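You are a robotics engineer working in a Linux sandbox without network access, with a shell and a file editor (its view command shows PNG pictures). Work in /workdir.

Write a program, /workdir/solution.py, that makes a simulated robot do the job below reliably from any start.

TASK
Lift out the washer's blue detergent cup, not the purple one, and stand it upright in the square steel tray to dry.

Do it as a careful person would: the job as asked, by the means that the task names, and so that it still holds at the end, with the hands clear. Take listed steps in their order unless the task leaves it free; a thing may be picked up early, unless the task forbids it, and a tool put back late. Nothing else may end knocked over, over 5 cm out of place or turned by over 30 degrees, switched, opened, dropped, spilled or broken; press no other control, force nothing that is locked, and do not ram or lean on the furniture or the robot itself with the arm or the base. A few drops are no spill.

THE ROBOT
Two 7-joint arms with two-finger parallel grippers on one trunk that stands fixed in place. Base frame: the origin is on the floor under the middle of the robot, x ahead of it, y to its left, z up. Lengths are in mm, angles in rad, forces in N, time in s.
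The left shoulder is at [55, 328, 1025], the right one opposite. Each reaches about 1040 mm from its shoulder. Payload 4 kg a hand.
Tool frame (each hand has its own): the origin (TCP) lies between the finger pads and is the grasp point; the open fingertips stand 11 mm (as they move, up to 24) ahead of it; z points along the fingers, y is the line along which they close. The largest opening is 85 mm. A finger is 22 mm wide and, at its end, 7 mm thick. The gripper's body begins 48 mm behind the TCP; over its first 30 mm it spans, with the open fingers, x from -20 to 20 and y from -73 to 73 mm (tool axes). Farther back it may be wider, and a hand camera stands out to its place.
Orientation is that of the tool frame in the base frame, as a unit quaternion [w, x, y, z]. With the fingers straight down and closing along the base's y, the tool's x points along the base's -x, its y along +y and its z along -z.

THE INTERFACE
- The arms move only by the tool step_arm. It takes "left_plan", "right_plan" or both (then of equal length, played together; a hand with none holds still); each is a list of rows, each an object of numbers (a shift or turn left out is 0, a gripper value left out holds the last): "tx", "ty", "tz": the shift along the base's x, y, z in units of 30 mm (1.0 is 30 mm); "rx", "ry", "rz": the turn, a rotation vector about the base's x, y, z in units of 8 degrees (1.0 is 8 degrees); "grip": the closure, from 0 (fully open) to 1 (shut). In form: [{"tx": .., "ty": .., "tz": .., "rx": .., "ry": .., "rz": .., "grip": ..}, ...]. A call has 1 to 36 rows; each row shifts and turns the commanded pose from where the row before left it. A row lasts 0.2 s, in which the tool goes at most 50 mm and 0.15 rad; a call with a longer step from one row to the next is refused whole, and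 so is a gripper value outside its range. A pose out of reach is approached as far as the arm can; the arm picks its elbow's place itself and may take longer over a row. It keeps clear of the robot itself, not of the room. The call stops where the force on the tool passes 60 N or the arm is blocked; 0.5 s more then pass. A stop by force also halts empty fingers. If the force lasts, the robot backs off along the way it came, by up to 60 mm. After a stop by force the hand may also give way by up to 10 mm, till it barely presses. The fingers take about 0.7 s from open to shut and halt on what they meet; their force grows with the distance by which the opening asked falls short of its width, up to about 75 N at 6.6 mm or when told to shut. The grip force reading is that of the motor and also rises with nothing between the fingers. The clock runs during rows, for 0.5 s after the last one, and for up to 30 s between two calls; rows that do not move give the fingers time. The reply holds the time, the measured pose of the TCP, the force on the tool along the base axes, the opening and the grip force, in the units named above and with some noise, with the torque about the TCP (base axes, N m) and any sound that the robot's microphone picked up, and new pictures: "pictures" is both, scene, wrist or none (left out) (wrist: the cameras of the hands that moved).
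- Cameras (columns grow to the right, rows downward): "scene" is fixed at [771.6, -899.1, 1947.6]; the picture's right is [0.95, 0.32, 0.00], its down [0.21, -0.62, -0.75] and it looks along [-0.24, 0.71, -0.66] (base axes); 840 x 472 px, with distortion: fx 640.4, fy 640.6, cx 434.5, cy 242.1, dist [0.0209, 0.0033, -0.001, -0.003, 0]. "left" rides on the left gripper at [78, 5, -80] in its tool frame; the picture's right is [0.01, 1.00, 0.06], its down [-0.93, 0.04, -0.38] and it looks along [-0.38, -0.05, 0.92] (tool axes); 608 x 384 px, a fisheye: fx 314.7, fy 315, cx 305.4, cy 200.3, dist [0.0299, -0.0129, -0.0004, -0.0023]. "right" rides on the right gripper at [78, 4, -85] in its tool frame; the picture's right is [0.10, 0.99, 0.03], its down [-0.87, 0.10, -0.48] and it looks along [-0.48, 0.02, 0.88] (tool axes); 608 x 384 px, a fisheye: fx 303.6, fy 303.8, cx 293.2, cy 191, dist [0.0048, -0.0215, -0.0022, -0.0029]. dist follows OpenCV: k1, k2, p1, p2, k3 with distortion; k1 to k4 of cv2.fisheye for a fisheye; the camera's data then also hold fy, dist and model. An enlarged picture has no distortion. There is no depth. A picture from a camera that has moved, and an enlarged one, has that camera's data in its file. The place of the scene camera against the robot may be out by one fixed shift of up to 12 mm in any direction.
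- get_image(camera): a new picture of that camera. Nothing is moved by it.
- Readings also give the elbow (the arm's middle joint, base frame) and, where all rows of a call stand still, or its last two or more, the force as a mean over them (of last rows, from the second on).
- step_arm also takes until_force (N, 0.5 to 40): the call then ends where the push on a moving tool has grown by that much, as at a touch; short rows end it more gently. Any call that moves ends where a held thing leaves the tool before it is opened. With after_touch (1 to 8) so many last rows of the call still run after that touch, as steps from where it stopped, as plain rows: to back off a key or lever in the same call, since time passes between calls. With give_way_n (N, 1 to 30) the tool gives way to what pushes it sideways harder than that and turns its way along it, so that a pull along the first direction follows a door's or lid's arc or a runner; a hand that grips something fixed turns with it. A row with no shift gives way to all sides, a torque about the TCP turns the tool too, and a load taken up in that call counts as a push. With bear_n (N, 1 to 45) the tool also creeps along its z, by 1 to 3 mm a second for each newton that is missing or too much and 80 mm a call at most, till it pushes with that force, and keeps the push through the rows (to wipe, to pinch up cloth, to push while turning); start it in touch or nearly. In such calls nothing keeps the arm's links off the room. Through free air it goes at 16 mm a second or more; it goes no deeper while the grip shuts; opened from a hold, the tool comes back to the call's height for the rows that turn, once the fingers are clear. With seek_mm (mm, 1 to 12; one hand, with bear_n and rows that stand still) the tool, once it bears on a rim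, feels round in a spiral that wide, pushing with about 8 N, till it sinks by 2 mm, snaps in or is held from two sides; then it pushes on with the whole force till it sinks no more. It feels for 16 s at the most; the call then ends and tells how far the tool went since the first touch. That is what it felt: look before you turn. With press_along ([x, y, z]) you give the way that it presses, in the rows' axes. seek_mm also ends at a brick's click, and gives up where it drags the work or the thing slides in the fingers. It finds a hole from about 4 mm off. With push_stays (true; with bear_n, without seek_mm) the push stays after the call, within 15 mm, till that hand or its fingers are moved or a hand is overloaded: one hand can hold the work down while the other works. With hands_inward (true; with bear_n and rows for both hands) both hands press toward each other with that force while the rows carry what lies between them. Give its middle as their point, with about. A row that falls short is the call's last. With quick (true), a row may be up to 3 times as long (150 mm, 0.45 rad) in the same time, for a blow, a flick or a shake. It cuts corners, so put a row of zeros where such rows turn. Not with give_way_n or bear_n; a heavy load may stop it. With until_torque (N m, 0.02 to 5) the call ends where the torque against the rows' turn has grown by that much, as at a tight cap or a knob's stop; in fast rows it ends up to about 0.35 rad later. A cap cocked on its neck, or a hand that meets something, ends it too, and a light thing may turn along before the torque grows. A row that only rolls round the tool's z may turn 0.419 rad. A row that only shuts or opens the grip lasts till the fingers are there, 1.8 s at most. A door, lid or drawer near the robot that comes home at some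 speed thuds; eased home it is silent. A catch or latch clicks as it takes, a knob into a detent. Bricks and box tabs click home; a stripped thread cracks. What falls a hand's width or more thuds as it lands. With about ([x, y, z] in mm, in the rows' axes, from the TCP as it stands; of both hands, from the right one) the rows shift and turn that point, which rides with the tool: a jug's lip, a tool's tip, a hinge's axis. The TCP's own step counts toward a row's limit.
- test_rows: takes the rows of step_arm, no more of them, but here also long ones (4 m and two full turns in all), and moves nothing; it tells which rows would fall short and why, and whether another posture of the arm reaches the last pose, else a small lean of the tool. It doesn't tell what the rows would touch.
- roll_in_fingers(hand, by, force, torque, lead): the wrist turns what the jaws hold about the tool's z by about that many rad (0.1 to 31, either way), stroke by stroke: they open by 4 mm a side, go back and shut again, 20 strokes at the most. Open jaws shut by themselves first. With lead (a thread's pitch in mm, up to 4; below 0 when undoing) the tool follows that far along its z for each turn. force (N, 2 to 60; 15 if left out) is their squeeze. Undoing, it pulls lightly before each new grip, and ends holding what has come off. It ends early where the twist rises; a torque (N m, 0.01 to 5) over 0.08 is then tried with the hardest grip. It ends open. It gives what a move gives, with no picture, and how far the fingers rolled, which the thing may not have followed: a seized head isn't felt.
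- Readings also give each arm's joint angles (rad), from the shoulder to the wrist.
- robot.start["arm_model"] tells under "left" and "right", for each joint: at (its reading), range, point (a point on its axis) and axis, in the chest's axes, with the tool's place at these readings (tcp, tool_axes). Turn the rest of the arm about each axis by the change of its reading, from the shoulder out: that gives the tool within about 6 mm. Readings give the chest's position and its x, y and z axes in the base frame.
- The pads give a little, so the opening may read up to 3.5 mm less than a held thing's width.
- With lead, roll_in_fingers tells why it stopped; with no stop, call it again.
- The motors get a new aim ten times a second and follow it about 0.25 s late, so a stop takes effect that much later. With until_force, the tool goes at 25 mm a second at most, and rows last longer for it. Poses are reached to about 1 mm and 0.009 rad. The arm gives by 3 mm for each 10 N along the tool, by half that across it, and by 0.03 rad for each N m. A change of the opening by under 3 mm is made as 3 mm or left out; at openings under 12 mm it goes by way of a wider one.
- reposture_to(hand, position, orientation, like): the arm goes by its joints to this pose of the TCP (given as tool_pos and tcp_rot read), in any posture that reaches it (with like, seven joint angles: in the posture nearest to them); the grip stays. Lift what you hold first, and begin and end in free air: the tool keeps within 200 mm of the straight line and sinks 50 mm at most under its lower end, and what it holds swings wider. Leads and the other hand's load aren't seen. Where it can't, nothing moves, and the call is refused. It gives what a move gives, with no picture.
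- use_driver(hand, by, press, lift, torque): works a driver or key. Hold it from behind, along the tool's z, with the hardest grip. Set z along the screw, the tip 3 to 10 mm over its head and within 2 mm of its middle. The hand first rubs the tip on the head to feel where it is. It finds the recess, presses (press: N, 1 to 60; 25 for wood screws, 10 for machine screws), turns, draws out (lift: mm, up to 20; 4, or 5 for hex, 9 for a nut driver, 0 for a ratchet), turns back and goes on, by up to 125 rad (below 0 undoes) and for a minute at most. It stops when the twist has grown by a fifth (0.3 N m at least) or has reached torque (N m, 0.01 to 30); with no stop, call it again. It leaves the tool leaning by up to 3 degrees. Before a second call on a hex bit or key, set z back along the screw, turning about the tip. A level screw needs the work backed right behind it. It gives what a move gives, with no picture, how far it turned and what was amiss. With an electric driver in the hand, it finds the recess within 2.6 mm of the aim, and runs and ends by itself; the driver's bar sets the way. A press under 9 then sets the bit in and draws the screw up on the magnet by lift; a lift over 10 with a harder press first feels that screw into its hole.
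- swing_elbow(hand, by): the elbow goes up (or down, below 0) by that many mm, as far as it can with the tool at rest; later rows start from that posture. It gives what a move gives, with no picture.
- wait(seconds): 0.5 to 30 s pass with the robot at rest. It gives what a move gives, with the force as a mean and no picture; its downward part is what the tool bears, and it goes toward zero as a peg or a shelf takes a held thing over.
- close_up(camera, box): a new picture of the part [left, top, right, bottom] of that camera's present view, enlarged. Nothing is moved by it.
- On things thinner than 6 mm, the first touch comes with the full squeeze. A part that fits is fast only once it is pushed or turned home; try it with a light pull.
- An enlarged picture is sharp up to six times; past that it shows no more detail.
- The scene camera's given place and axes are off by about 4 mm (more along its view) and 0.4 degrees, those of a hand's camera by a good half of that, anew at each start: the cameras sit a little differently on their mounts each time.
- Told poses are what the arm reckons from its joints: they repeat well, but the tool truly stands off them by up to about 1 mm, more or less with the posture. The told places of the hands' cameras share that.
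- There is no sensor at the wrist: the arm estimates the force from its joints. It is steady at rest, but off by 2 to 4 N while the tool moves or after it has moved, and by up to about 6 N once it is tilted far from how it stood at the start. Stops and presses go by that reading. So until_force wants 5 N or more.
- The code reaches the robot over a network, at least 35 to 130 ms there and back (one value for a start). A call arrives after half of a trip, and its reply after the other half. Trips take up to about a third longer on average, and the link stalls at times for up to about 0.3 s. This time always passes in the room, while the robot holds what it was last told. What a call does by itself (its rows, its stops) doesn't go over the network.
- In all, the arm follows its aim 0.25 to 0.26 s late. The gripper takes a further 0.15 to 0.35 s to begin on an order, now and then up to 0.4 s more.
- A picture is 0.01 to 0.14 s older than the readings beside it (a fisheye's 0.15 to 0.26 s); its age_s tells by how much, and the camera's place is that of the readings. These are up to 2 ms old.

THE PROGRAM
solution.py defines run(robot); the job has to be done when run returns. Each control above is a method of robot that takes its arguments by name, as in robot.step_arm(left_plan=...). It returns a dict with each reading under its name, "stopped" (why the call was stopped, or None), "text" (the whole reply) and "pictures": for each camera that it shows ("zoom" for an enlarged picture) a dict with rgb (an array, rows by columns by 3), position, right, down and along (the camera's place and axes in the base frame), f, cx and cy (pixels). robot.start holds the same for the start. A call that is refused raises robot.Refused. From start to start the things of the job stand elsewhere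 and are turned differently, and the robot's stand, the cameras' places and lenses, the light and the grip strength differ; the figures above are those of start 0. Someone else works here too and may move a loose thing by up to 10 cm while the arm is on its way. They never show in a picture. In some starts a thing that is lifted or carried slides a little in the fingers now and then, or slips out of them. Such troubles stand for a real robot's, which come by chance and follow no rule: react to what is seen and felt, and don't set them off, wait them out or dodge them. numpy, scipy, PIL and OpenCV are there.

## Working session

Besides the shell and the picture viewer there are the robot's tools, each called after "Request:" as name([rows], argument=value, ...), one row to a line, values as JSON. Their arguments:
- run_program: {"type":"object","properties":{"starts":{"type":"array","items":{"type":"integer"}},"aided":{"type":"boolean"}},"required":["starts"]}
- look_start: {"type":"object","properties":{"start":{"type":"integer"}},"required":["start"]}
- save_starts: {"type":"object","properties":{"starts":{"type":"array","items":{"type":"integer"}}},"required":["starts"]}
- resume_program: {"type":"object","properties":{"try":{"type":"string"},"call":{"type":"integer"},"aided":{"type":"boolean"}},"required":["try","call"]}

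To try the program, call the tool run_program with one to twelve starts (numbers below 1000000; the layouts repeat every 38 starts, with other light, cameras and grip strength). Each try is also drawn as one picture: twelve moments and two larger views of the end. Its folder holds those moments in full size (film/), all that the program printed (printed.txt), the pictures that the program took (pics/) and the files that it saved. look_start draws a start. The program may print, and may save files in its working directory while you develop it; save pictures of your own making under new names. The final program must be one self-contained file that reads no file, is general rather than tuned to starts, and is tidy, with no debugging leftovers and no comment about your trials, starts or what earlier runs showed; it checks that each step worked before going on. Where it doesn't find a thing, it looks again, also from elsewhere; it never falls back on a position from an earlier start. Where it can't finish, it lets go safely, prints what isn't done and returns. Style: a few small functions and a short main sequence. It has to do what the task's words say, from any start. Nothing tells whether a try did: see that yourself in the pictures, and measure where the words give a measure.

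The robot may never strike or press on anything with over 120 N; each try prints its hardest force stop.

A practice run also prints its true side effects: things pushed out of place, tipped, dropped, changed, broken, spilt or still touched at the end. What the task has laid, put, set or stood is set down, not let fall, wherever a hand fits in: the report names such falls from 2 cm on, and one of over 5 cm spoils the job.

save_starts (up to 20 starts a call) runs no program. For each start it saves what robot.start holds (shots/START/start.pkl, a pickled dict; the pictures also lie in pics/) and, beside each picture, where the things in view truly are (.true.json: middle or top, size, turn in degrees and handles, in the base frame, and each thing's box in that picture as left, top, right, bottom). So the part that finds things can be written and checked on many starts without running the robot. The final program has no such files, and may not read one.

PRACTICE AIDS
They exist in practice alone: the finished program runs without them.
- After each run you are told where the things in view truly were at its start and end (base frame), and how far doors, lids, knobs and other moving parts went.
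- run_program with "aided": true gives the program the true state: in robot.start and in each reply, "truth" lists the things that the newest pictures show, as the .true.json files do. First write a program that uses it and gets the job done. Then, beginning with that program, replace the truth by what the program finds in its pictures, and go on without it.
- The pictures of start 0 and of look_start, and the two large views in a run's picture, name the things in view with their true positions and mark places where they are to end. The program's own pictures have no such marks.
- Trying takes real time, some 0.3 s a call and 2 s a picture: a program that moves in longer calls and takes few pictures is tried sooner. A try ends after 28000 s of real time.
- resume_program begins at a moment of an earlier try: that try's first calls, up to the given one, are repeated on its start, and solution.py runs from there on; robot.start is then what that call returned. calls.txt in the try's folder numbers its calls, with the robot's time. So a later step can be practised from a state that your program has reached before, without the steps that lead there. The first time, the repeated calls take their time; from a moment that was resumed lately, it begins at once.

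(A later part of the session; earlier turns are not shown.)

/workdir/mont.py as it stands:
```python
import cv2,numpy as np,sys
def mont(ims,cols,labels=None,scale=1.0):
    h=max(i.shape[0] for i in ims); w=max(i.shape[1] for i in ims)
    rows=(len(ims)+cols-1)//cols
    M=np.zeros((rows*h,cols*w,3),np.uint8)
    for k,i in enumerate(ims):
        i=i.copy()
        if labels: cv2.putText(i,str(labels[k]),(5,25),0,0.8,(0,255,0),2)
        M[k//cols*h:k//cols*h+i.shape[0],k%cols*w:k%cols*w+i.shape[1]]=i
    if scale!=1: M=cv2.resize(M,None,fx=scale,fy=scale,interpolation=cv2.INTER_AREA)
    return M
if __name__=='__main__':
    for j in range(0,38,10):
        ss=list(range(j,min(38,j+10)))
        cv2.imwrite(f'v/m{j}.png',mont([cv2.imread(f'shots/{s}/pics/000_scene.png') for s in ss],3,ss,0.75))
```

View /workdir/v/m0.png

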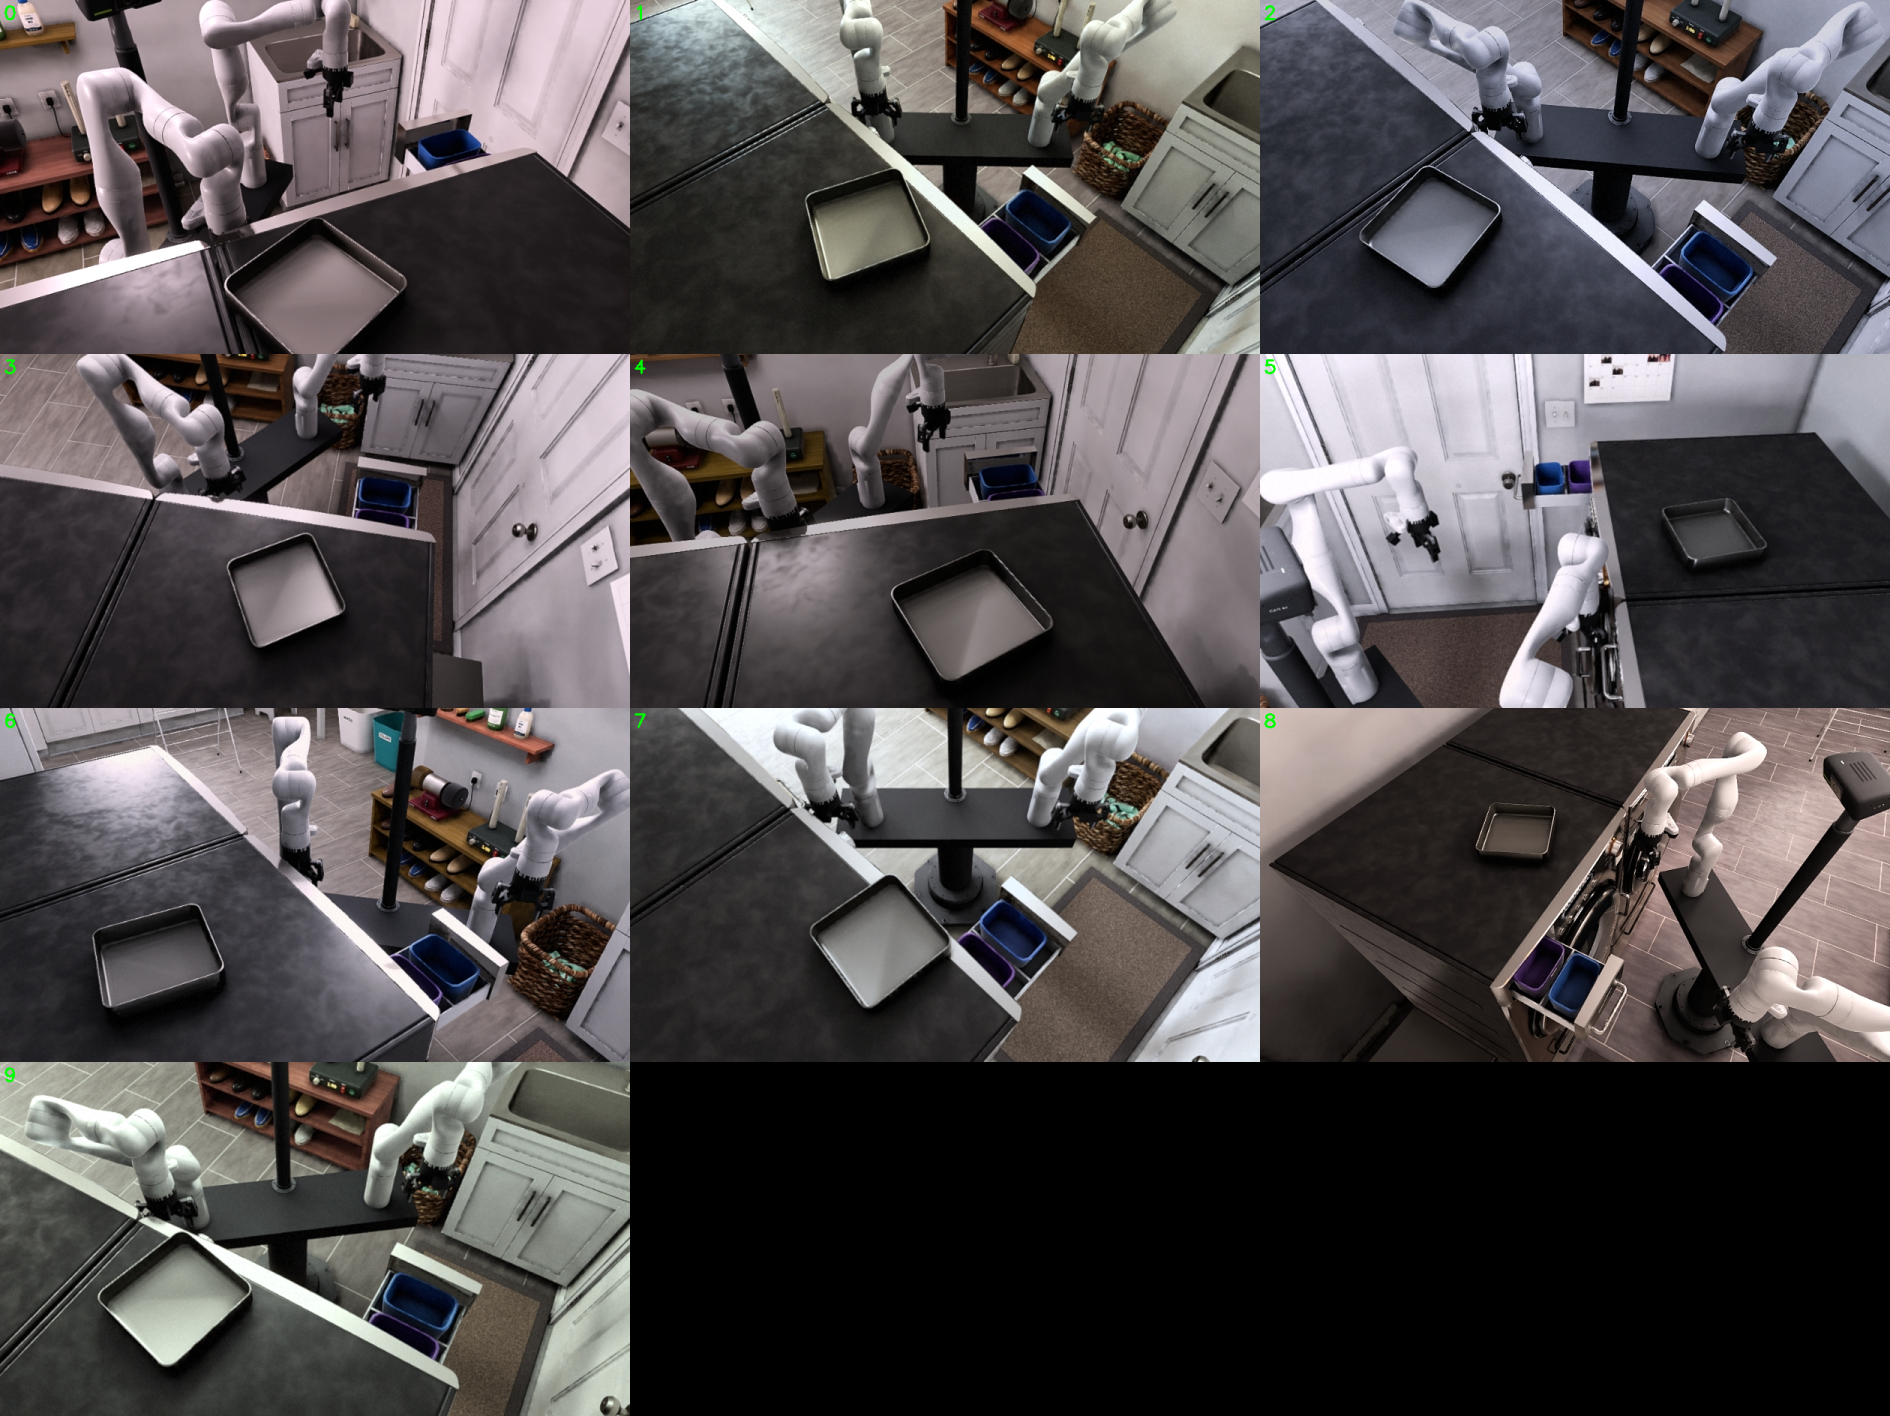

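View /workdir/v/m10.png

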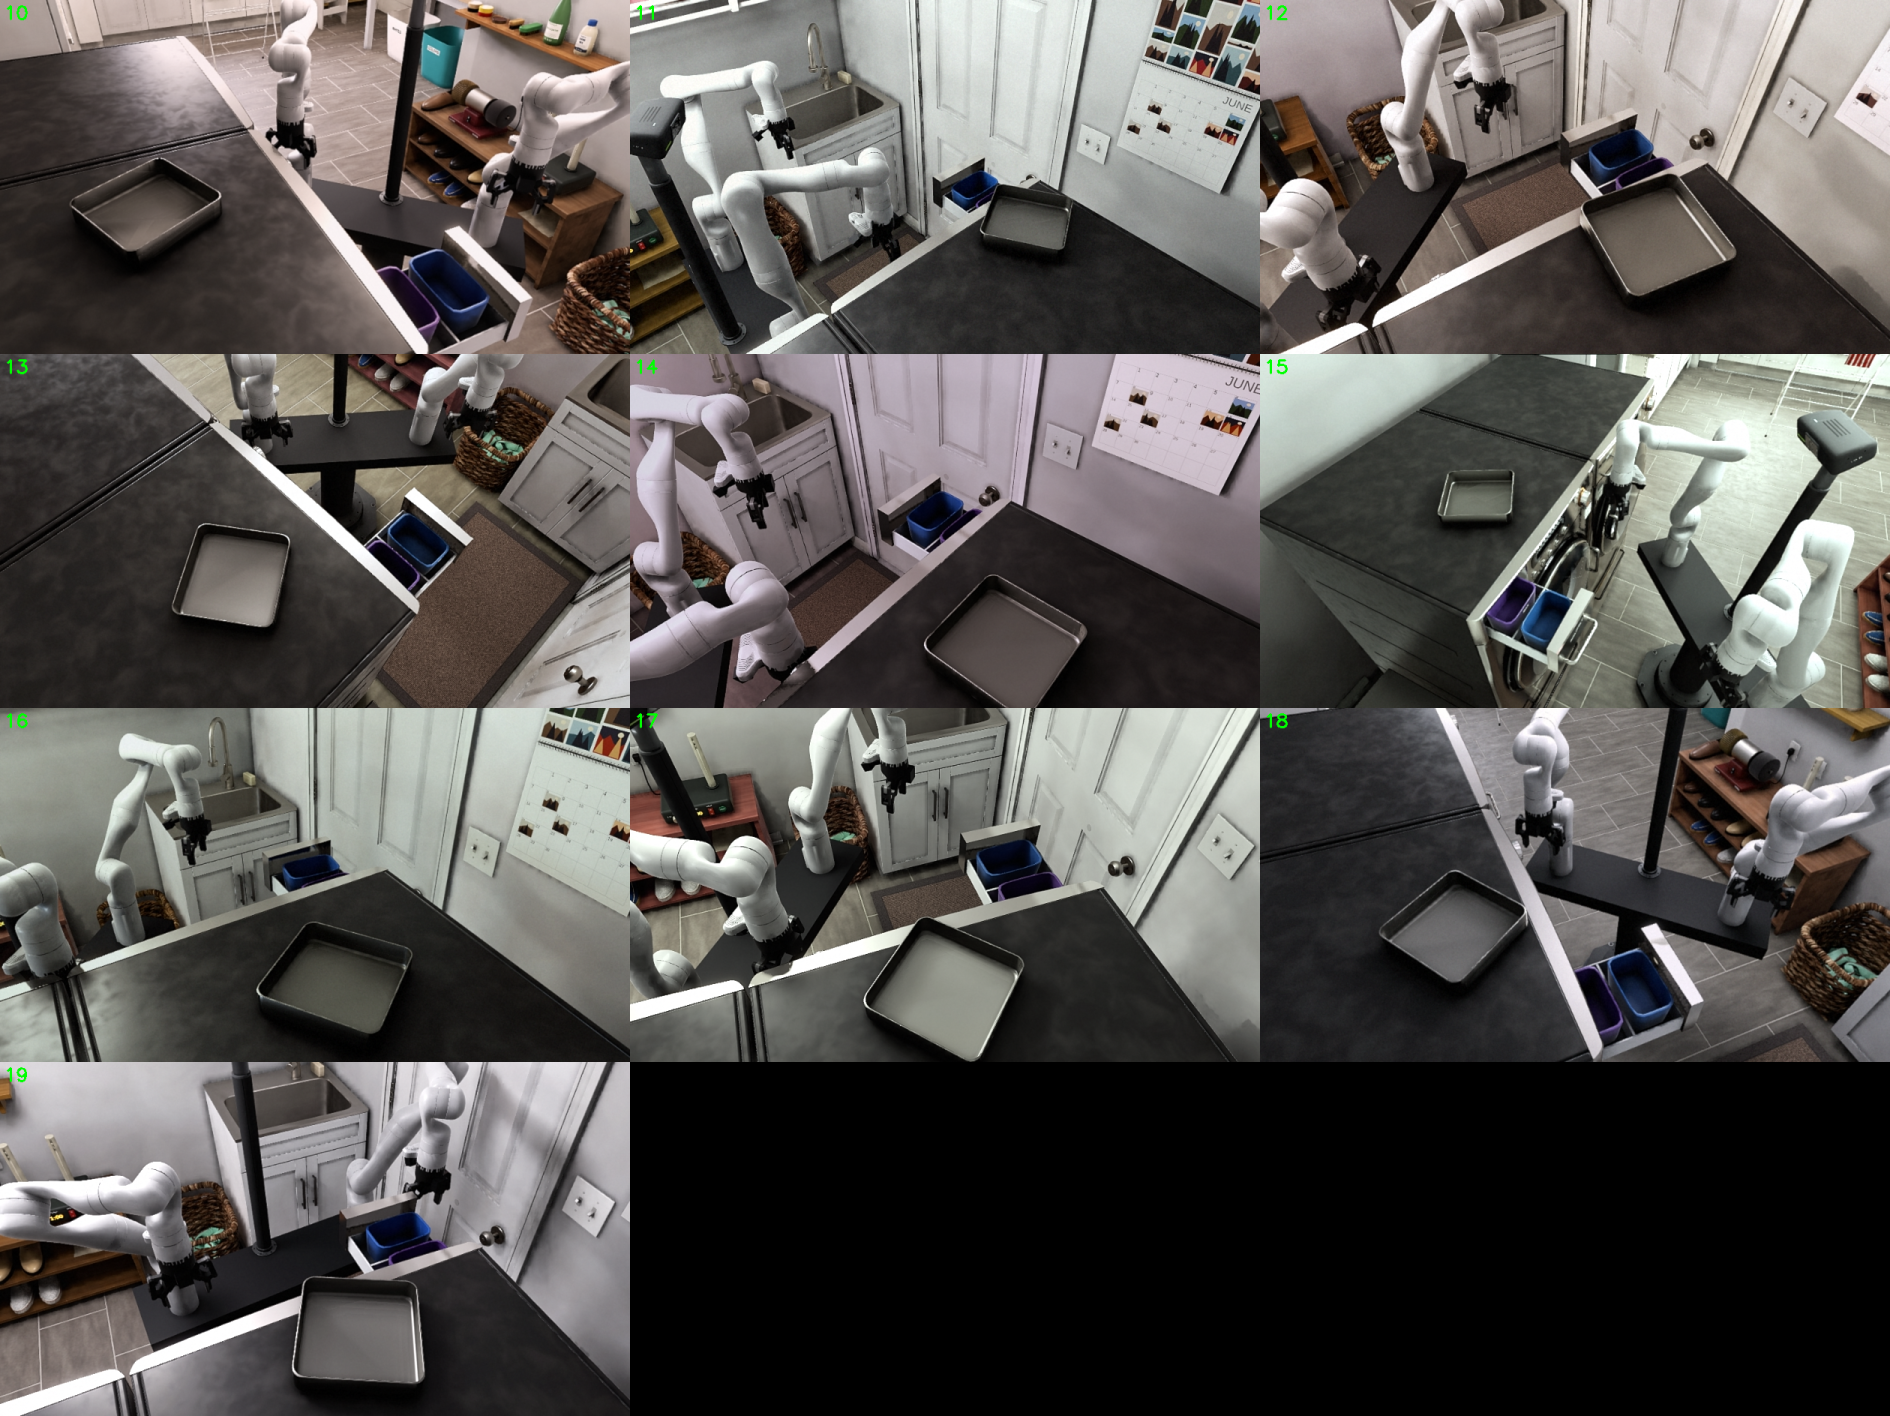

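View /workdir/v/m20.png

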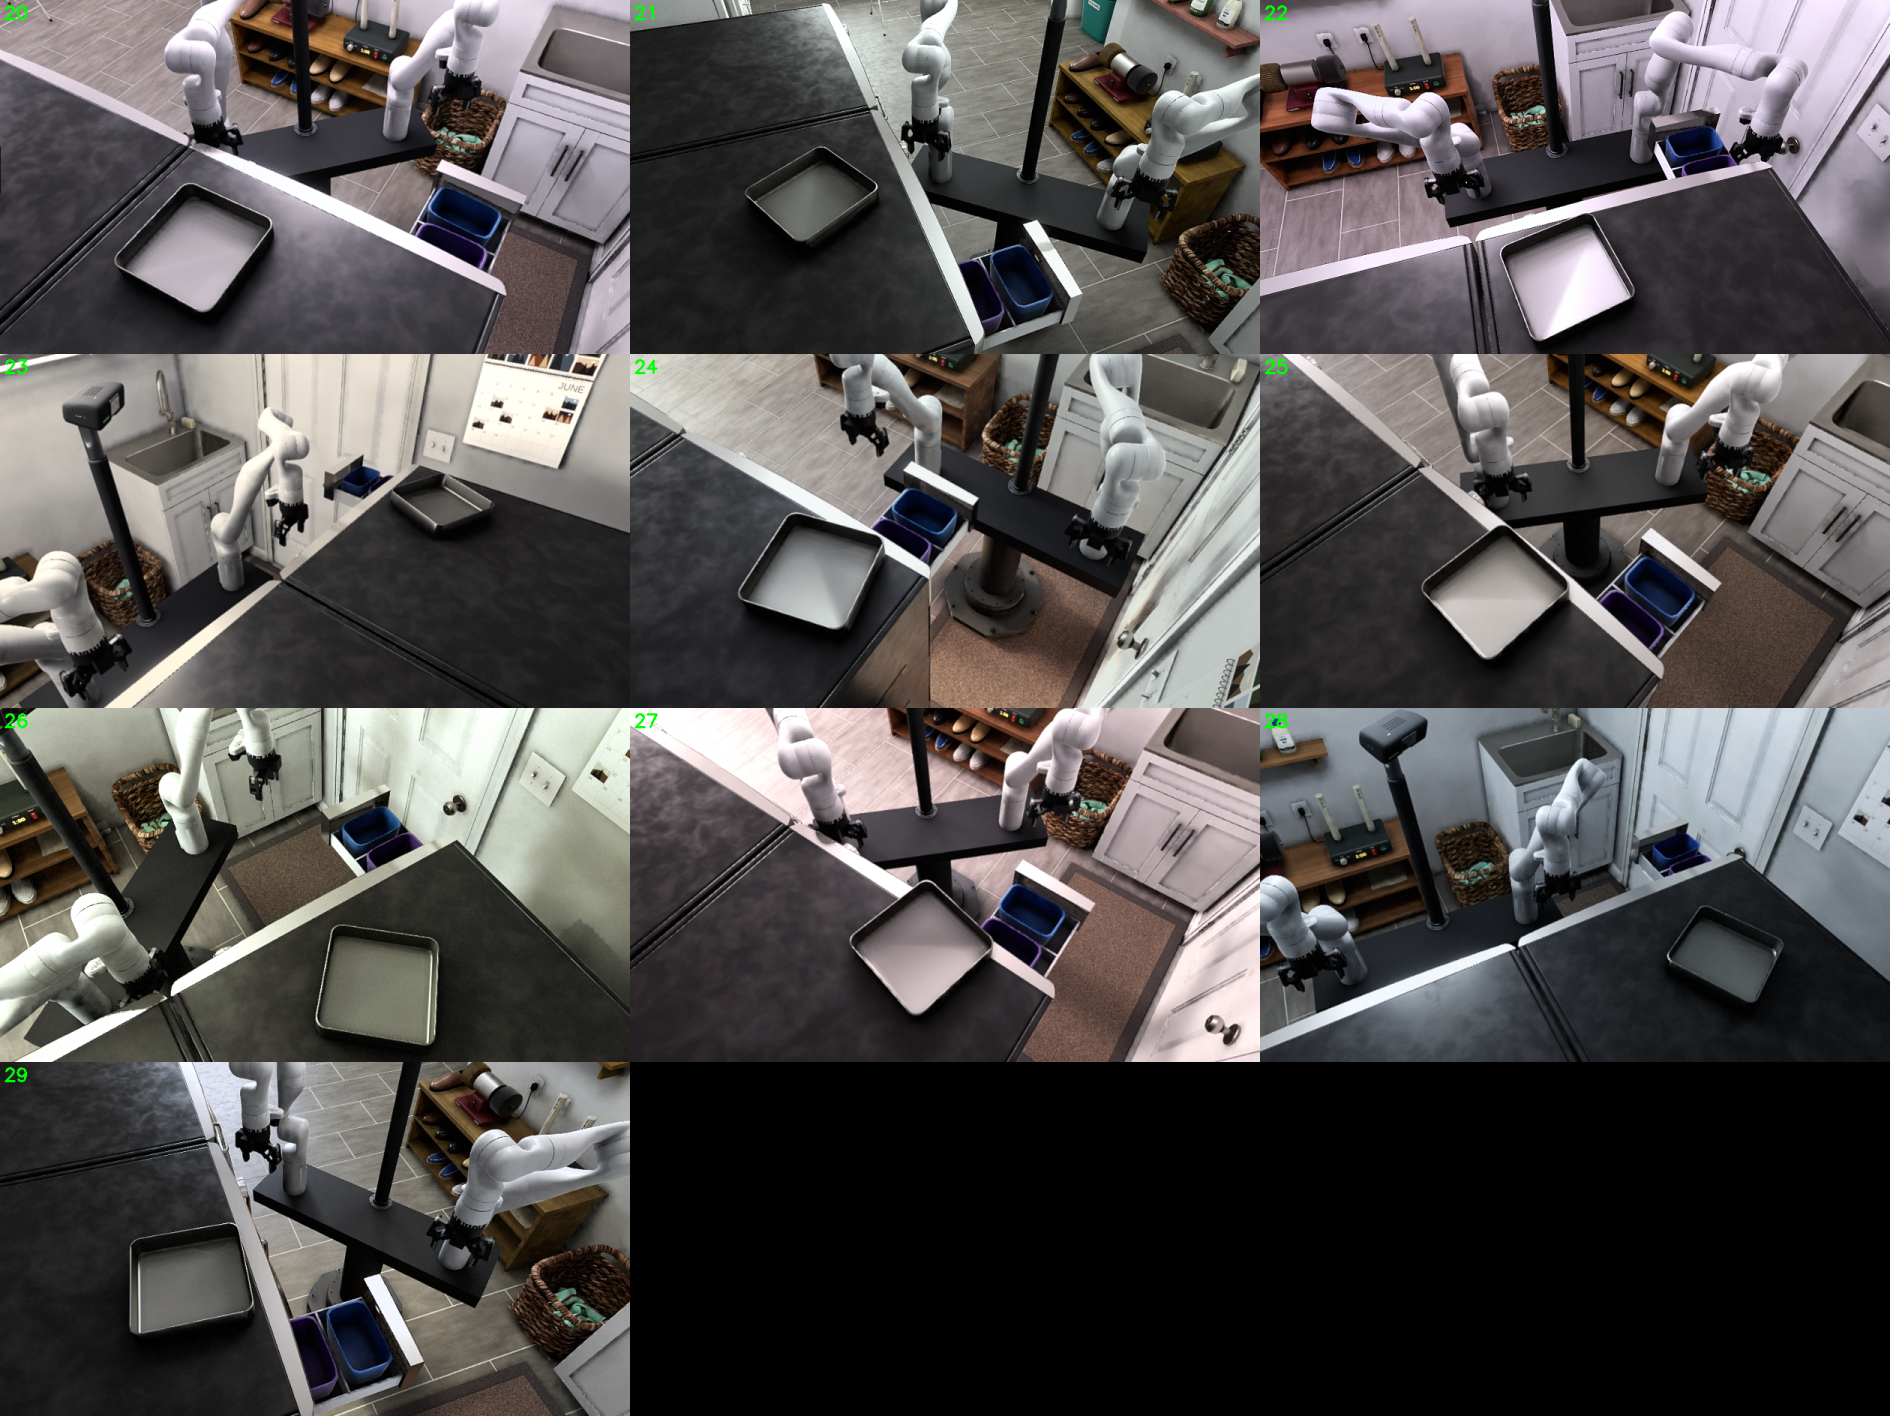

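View /workdir/v/m30.png

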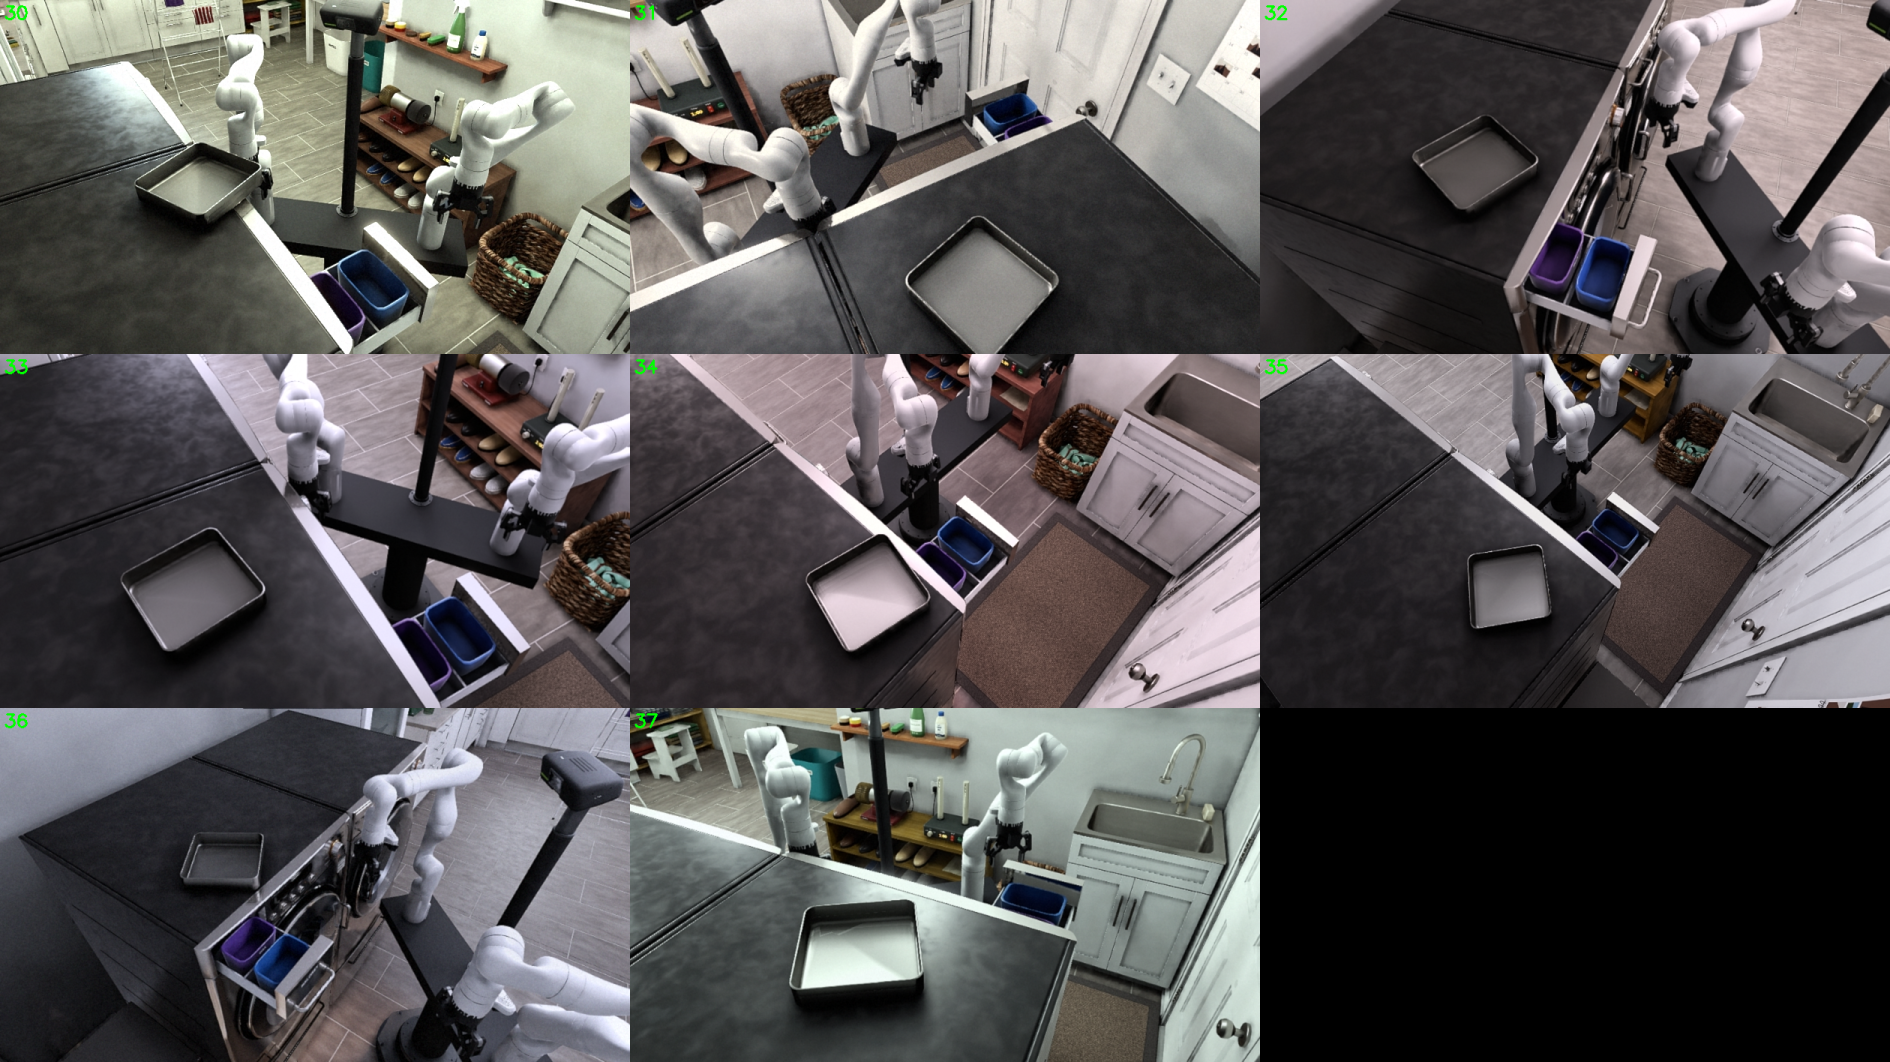

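```bash
cd /workdir; python3 -c "
import pickle,json
names=set()
for s in range(38):
    d=pickle.load(open(f'shots/{s}/start.pkl','rb'))
    if s in (0,1,2,11,19,22,23,24,28,31,34,35): print(s,d['left_tool_pos'],d['left_tcp_rot'],d['right_tool_pos'],d['right_tcp_rot'],d['chest position'],d['left_joint angles'],d['right_joint angles'])
    else: print(s,d['left_tool_pos'],d['right_tool_pos'],d['chest position'])
    for c in ('scene','left','right'):
        for x in json.load(open(f'shots/{s}/pics/000_{c}.true.json'))['things']: names.add(x['name'])
print(names)
"
python3 -c "
import cv2,json
from mont import mont
ims=[]
ss=[8,10,15,18,21,29,32,33,36]
for s in ss:
    b=json.load(open(f'shots/{s}/pics/000_scene.true.json'))['things'][0]['box']
    im=cv2.imread(f'shots/{s}/pics/000_scene.png')
    cx,cy=(b[0]+b[2])//2,(b[1]+b[3])//2
    c=cv2.getRectSubPix(im,(180,160),(cx,cy))
    ims.append(cv2.resize(c,None,fx=3,fy=3,interpolation=cv2.INTER_CUBIC))
cv2.imwrite('v/a.png',mont(ims,3,ss))
"
```

```text
0 [374.1, 335.4, 1129.4] [0.001, 0.0, 1.0, 0.0] [373.8, -335.5, 1129.2] [0.0, 0.0, 1.0, 0.0] [0.0, 0.2, 1024.8] [-1.909, -0.374, -1.342, 1.567, -0.365, 1.655, -2.59] [1.517, 0.241, 1.895, 1.621, -0.229, 1.597, -2.761]
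1 [373.7, 335.7, 1129.1] [0.0, 0.0, 1.0, 0.0] [363.8, -257.9, 1129.3] [0.0, 0.0, 1.0, 0.0] [0.1, -0.1, 1024.8] [1.904, -0.581, 1.162, 1.62, 0.538, 1.749, 2.435] [0.195, -0.003, -0.033, 1.597, 0.0, 1.55, 2.913]
2 [373.5, 334.7, 1129.3] [0.0, -0.001, 1.0, -0.001] [373.9, -335.4, 1129.5] [0.001, 0.001, 1.0, 0.001] [-0.0, -0.0, 1024.9] [1.904, -0.579, 1.162, 1.62, 0.534, 1.747, 2.433] [2.04, -0.733, 1.047, 1.618, 0.653, 1.873, 2.238]
3 [373.8, 335.6, 1129.5] [364.0, -257.9, 1129.3] [0.1, -0.0, 1024.7]
4 [374.0, 335.5, 1129.1] [363.9, -258.1, 1129.5] [0.0, 0.1, 1024.6]
5 [373.6, 335.6, 1129.3] [485.5, -226.7, 1129.3] [-0.1, 0.1, 1024.8]
6 [374.0, 335.8, 1129.4] [364.0, -257.9, 1129.2] [-0.2, 0.0, 1024.7]
7 [373.6, 336.2, 1128.7] [373.9, -336.0, 1129.4] [0.2, 0.0, 1024.7]
8 [373.7, 335.4, 1129.0] [364.3, -258.4, 1129.7] [0.1, 0.1, 1024.9]
9 [373.8, 335.5, 1129.2] [373.2, -335.0, 1129.3] [0.1, 0.1, 1024.7]
10 [373.2, 335.8, 1128.8] [363.4, -257.7, 1129.1] [0.1, -0.1, 1024.9]
11 [373.8, 334.7, 1129.0] [0.0, 0.002, 1.0, 0.0] [373.7, -335.3, 1129.3] [0.0, 0.0, 1.0, 0.0] [0.0, -0.0, 1024.7] [1.906, -0.579, 1.162, 1.621, 0.536, 1.747, 2.436] [1.518, 0.241, 1.895, 1.621, -0.229, 1.597, -2.761]
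12 [373.6, 336.4, 1129.1] [363.7, -258.0, 1129.0] [-0.1, -0.2, 1024.9]
13 [373.6, 335.5, 1128.4] [363.6, -257.9, 1129.2] [0.0, 0.1, 1024.6]
14 [373.7, 335.3, 1129.1] [485.6, -226.9, 1129.5] [-0.0, 0.1, 1024.9]
15 [373.8, 335.5, 1129.4] [373.7, -336.2, 1129.5] [-0.1, -0.1, 1024.7]
16 [373.6, 335.9, 1129.4] [373.6, -335.4, 1129.0] [-0.1, -0.1, 1024.8]
17 [373.4, 336.1, 1129.2] [363.9, -257.8, 1129.0] [-0.0, 0.0, 1024.8]
18 [373.9, 335.5, 1129.0] [363.9, -258.1, 1128.8] [-0.1, -0.1, 1024.9]
19 [373.5, 336.0, 1128.6] [0.0, -0.001, 1.0, 0.0] [373.2, -335.6, 1128.6] [-0.003, -0.001, 1.0, 0.003] [-0.2, -0.0, 1024.9] [1.902, -0.581, 1.162, 1.621, 0.536, 1.749, 2.435] [2.04, -0.737, 1.049, 1.618, 0.649, 1.876, 2.239]
20 [373.7, 335.3, 1129.3] [373.7, -334.8, 1128.8] [-0.1, 0.1, 1024.8]
21 [373.8, 335.5, 1129.0] [363.6, -257.5, 1129.1] [-0.0, -0.1, 1024.9]
22 [472.5, 485.7, 1129.6] [0.001, 0.0, 1.0, 0.0] [373.6, -335.5, 1129.2] [0.0, -0.001, 1.0, 0.0] [-0.0, -0.1, 1024.9] [0.202, 0.37, 0.89, 1.246, -0.286, 1.651, -2.512] [2.04, -0.733, 1.047, 1.62, 0.653, 1.874, 2.238]
23 [373.7, 335.7, 1129.3] [0.0, -0.001, 1.0, 0.0] [373.2, -335.6, 1128.9] [0.0, 0.0, 1.0, 0.0] [0.0, -0.0, 1024.8] [1.904, -0.581, 1.162, 1.62, 0.538, 1.749, 2.435] [2.039, -0.735, 1.047, 1.62, 0.653, 1.873, 2.236]
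24 [374.1, 335.3, 1129.7] [0.002, 0.0, 1.0, 0.0] [373.3, -335.1, 1129.4] [0.0, 0.0, 1.0, 0.0] [0.1, 0.0, 1024.9] [-1.874, -0.302, -1.405, 1.567, -0.298, 1.62, -2.681] [2.04, -0.733, 1.047, 1.618, 0.653, 1.874, 2.238]
25 [374.0, 335.5, 1129.1] [363.8, -257.4, 1129.3] [-0.1, 0.2, 1024.8]
26 [373.7, 335.6, 1129.1] [373.4, -335.2, 1129.4] [-0.1, -0.1, 1024.8]
27 [373.6, 336.0, 1128.8] [363.7, -257.8, 1129.2] [-0.0, 0.1, 1024.9]
28 [373.9, 335.5, 1129.3] [0.0, 0.0, 1.0, 0.0] [373.9, -334.7, 1129.5] [0.001, -0.001, 1.0, 0.0] [-0.0, 0.1, 1024.9] [1.904, -0.581, 1.161, 1.62, 0.536, 1.747, 2.435] [2.04, -0.733, 1.045, 1.618, 0.653, 1.873, 2.238]
29 [374.0, 335.9, 1129.3] [363.7, -257.5, 1129.5] [-0.1, 0.1, 1024.6]
30 [373.7, 335.5, 1129.3] [363.2, -257.8, 1129.1] [0.1, 0.0, 1024.8]
31 [374.0, 335.5, 1129.3] [0.001, 0.0, 1.0, 0.0] [363.9, -257.7, 1129.1] [0.0, 0.0, 1.0, 0.0] [-0.0, -0.1, 1024.7] [1.963, -0.649, 1.112, 1.62, 0.592, 1.801, 2.346] [0.195, -0.003, -0.033, 1.597, 0.0, 1.55, 2.913]
32 [373.6, 335.4, 1129.3] [364.5, -257.5, 1129.5] [-0.2, -0.1, 1024.7]
33 [373.8, 335.4, 1129.6] [485.6, -226.3, 1128.7] [0.0, 0.2, 1024.9]
34 [373.9, 335.6, 1129.3] [0.0, 0.0, 1.0, 0.0] [373.7, -335.5, 1129.1] [0.0, 0.0, 1.0, 0.0] [-0.0, 0.0, 1025.0] [1.904, -0.581, 1.162, 1.62, 0.536, 1.749, 2.435] [1.518, 0.241, 1.895, 1.621, -0.227, 1.597, -2.761]
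35 [373.9, 335.6, 1129.8] [0.002, 0.001, 1.0, 0.002] [373.3, -335.2, 1128.9] [-0.001, -0.001, 1.0, 0.001] [0.0, -0.1, 1024.7] [1.901, -0.576, 1.159, 1.62, 0.538, 1.747, 2.436] [1.518, 0.239, 1.894, 1.623, -0.227, 1.597, -2.759]
36 [373.7, 335.4, 1129.4] [363.6, -257.7, 1129.2] [0.1, -0.0, 1024.6]
37 [374.0, 335.7, 1128.9] [364.0, -257.7, 1129.3] [0.2, 0.2, 1024.8]
{'dryer temperature button', 'dryer dry level button', 'washer door', 'washer power button', 'softener cup', 'detergent cup', 'washer temperature button', 'plant room door', 'washer signal button', 'light switch', 'washer start button', 'washer program dial', 'exhaust fan switch', 'steel tray', 'washer dispenser drawer', 'dryer door', 'dryer start button', 'dryer power button', 'dryer signal button', 'dryer water drawer', 'plant room door knob', 'washer spin speed button'}
```

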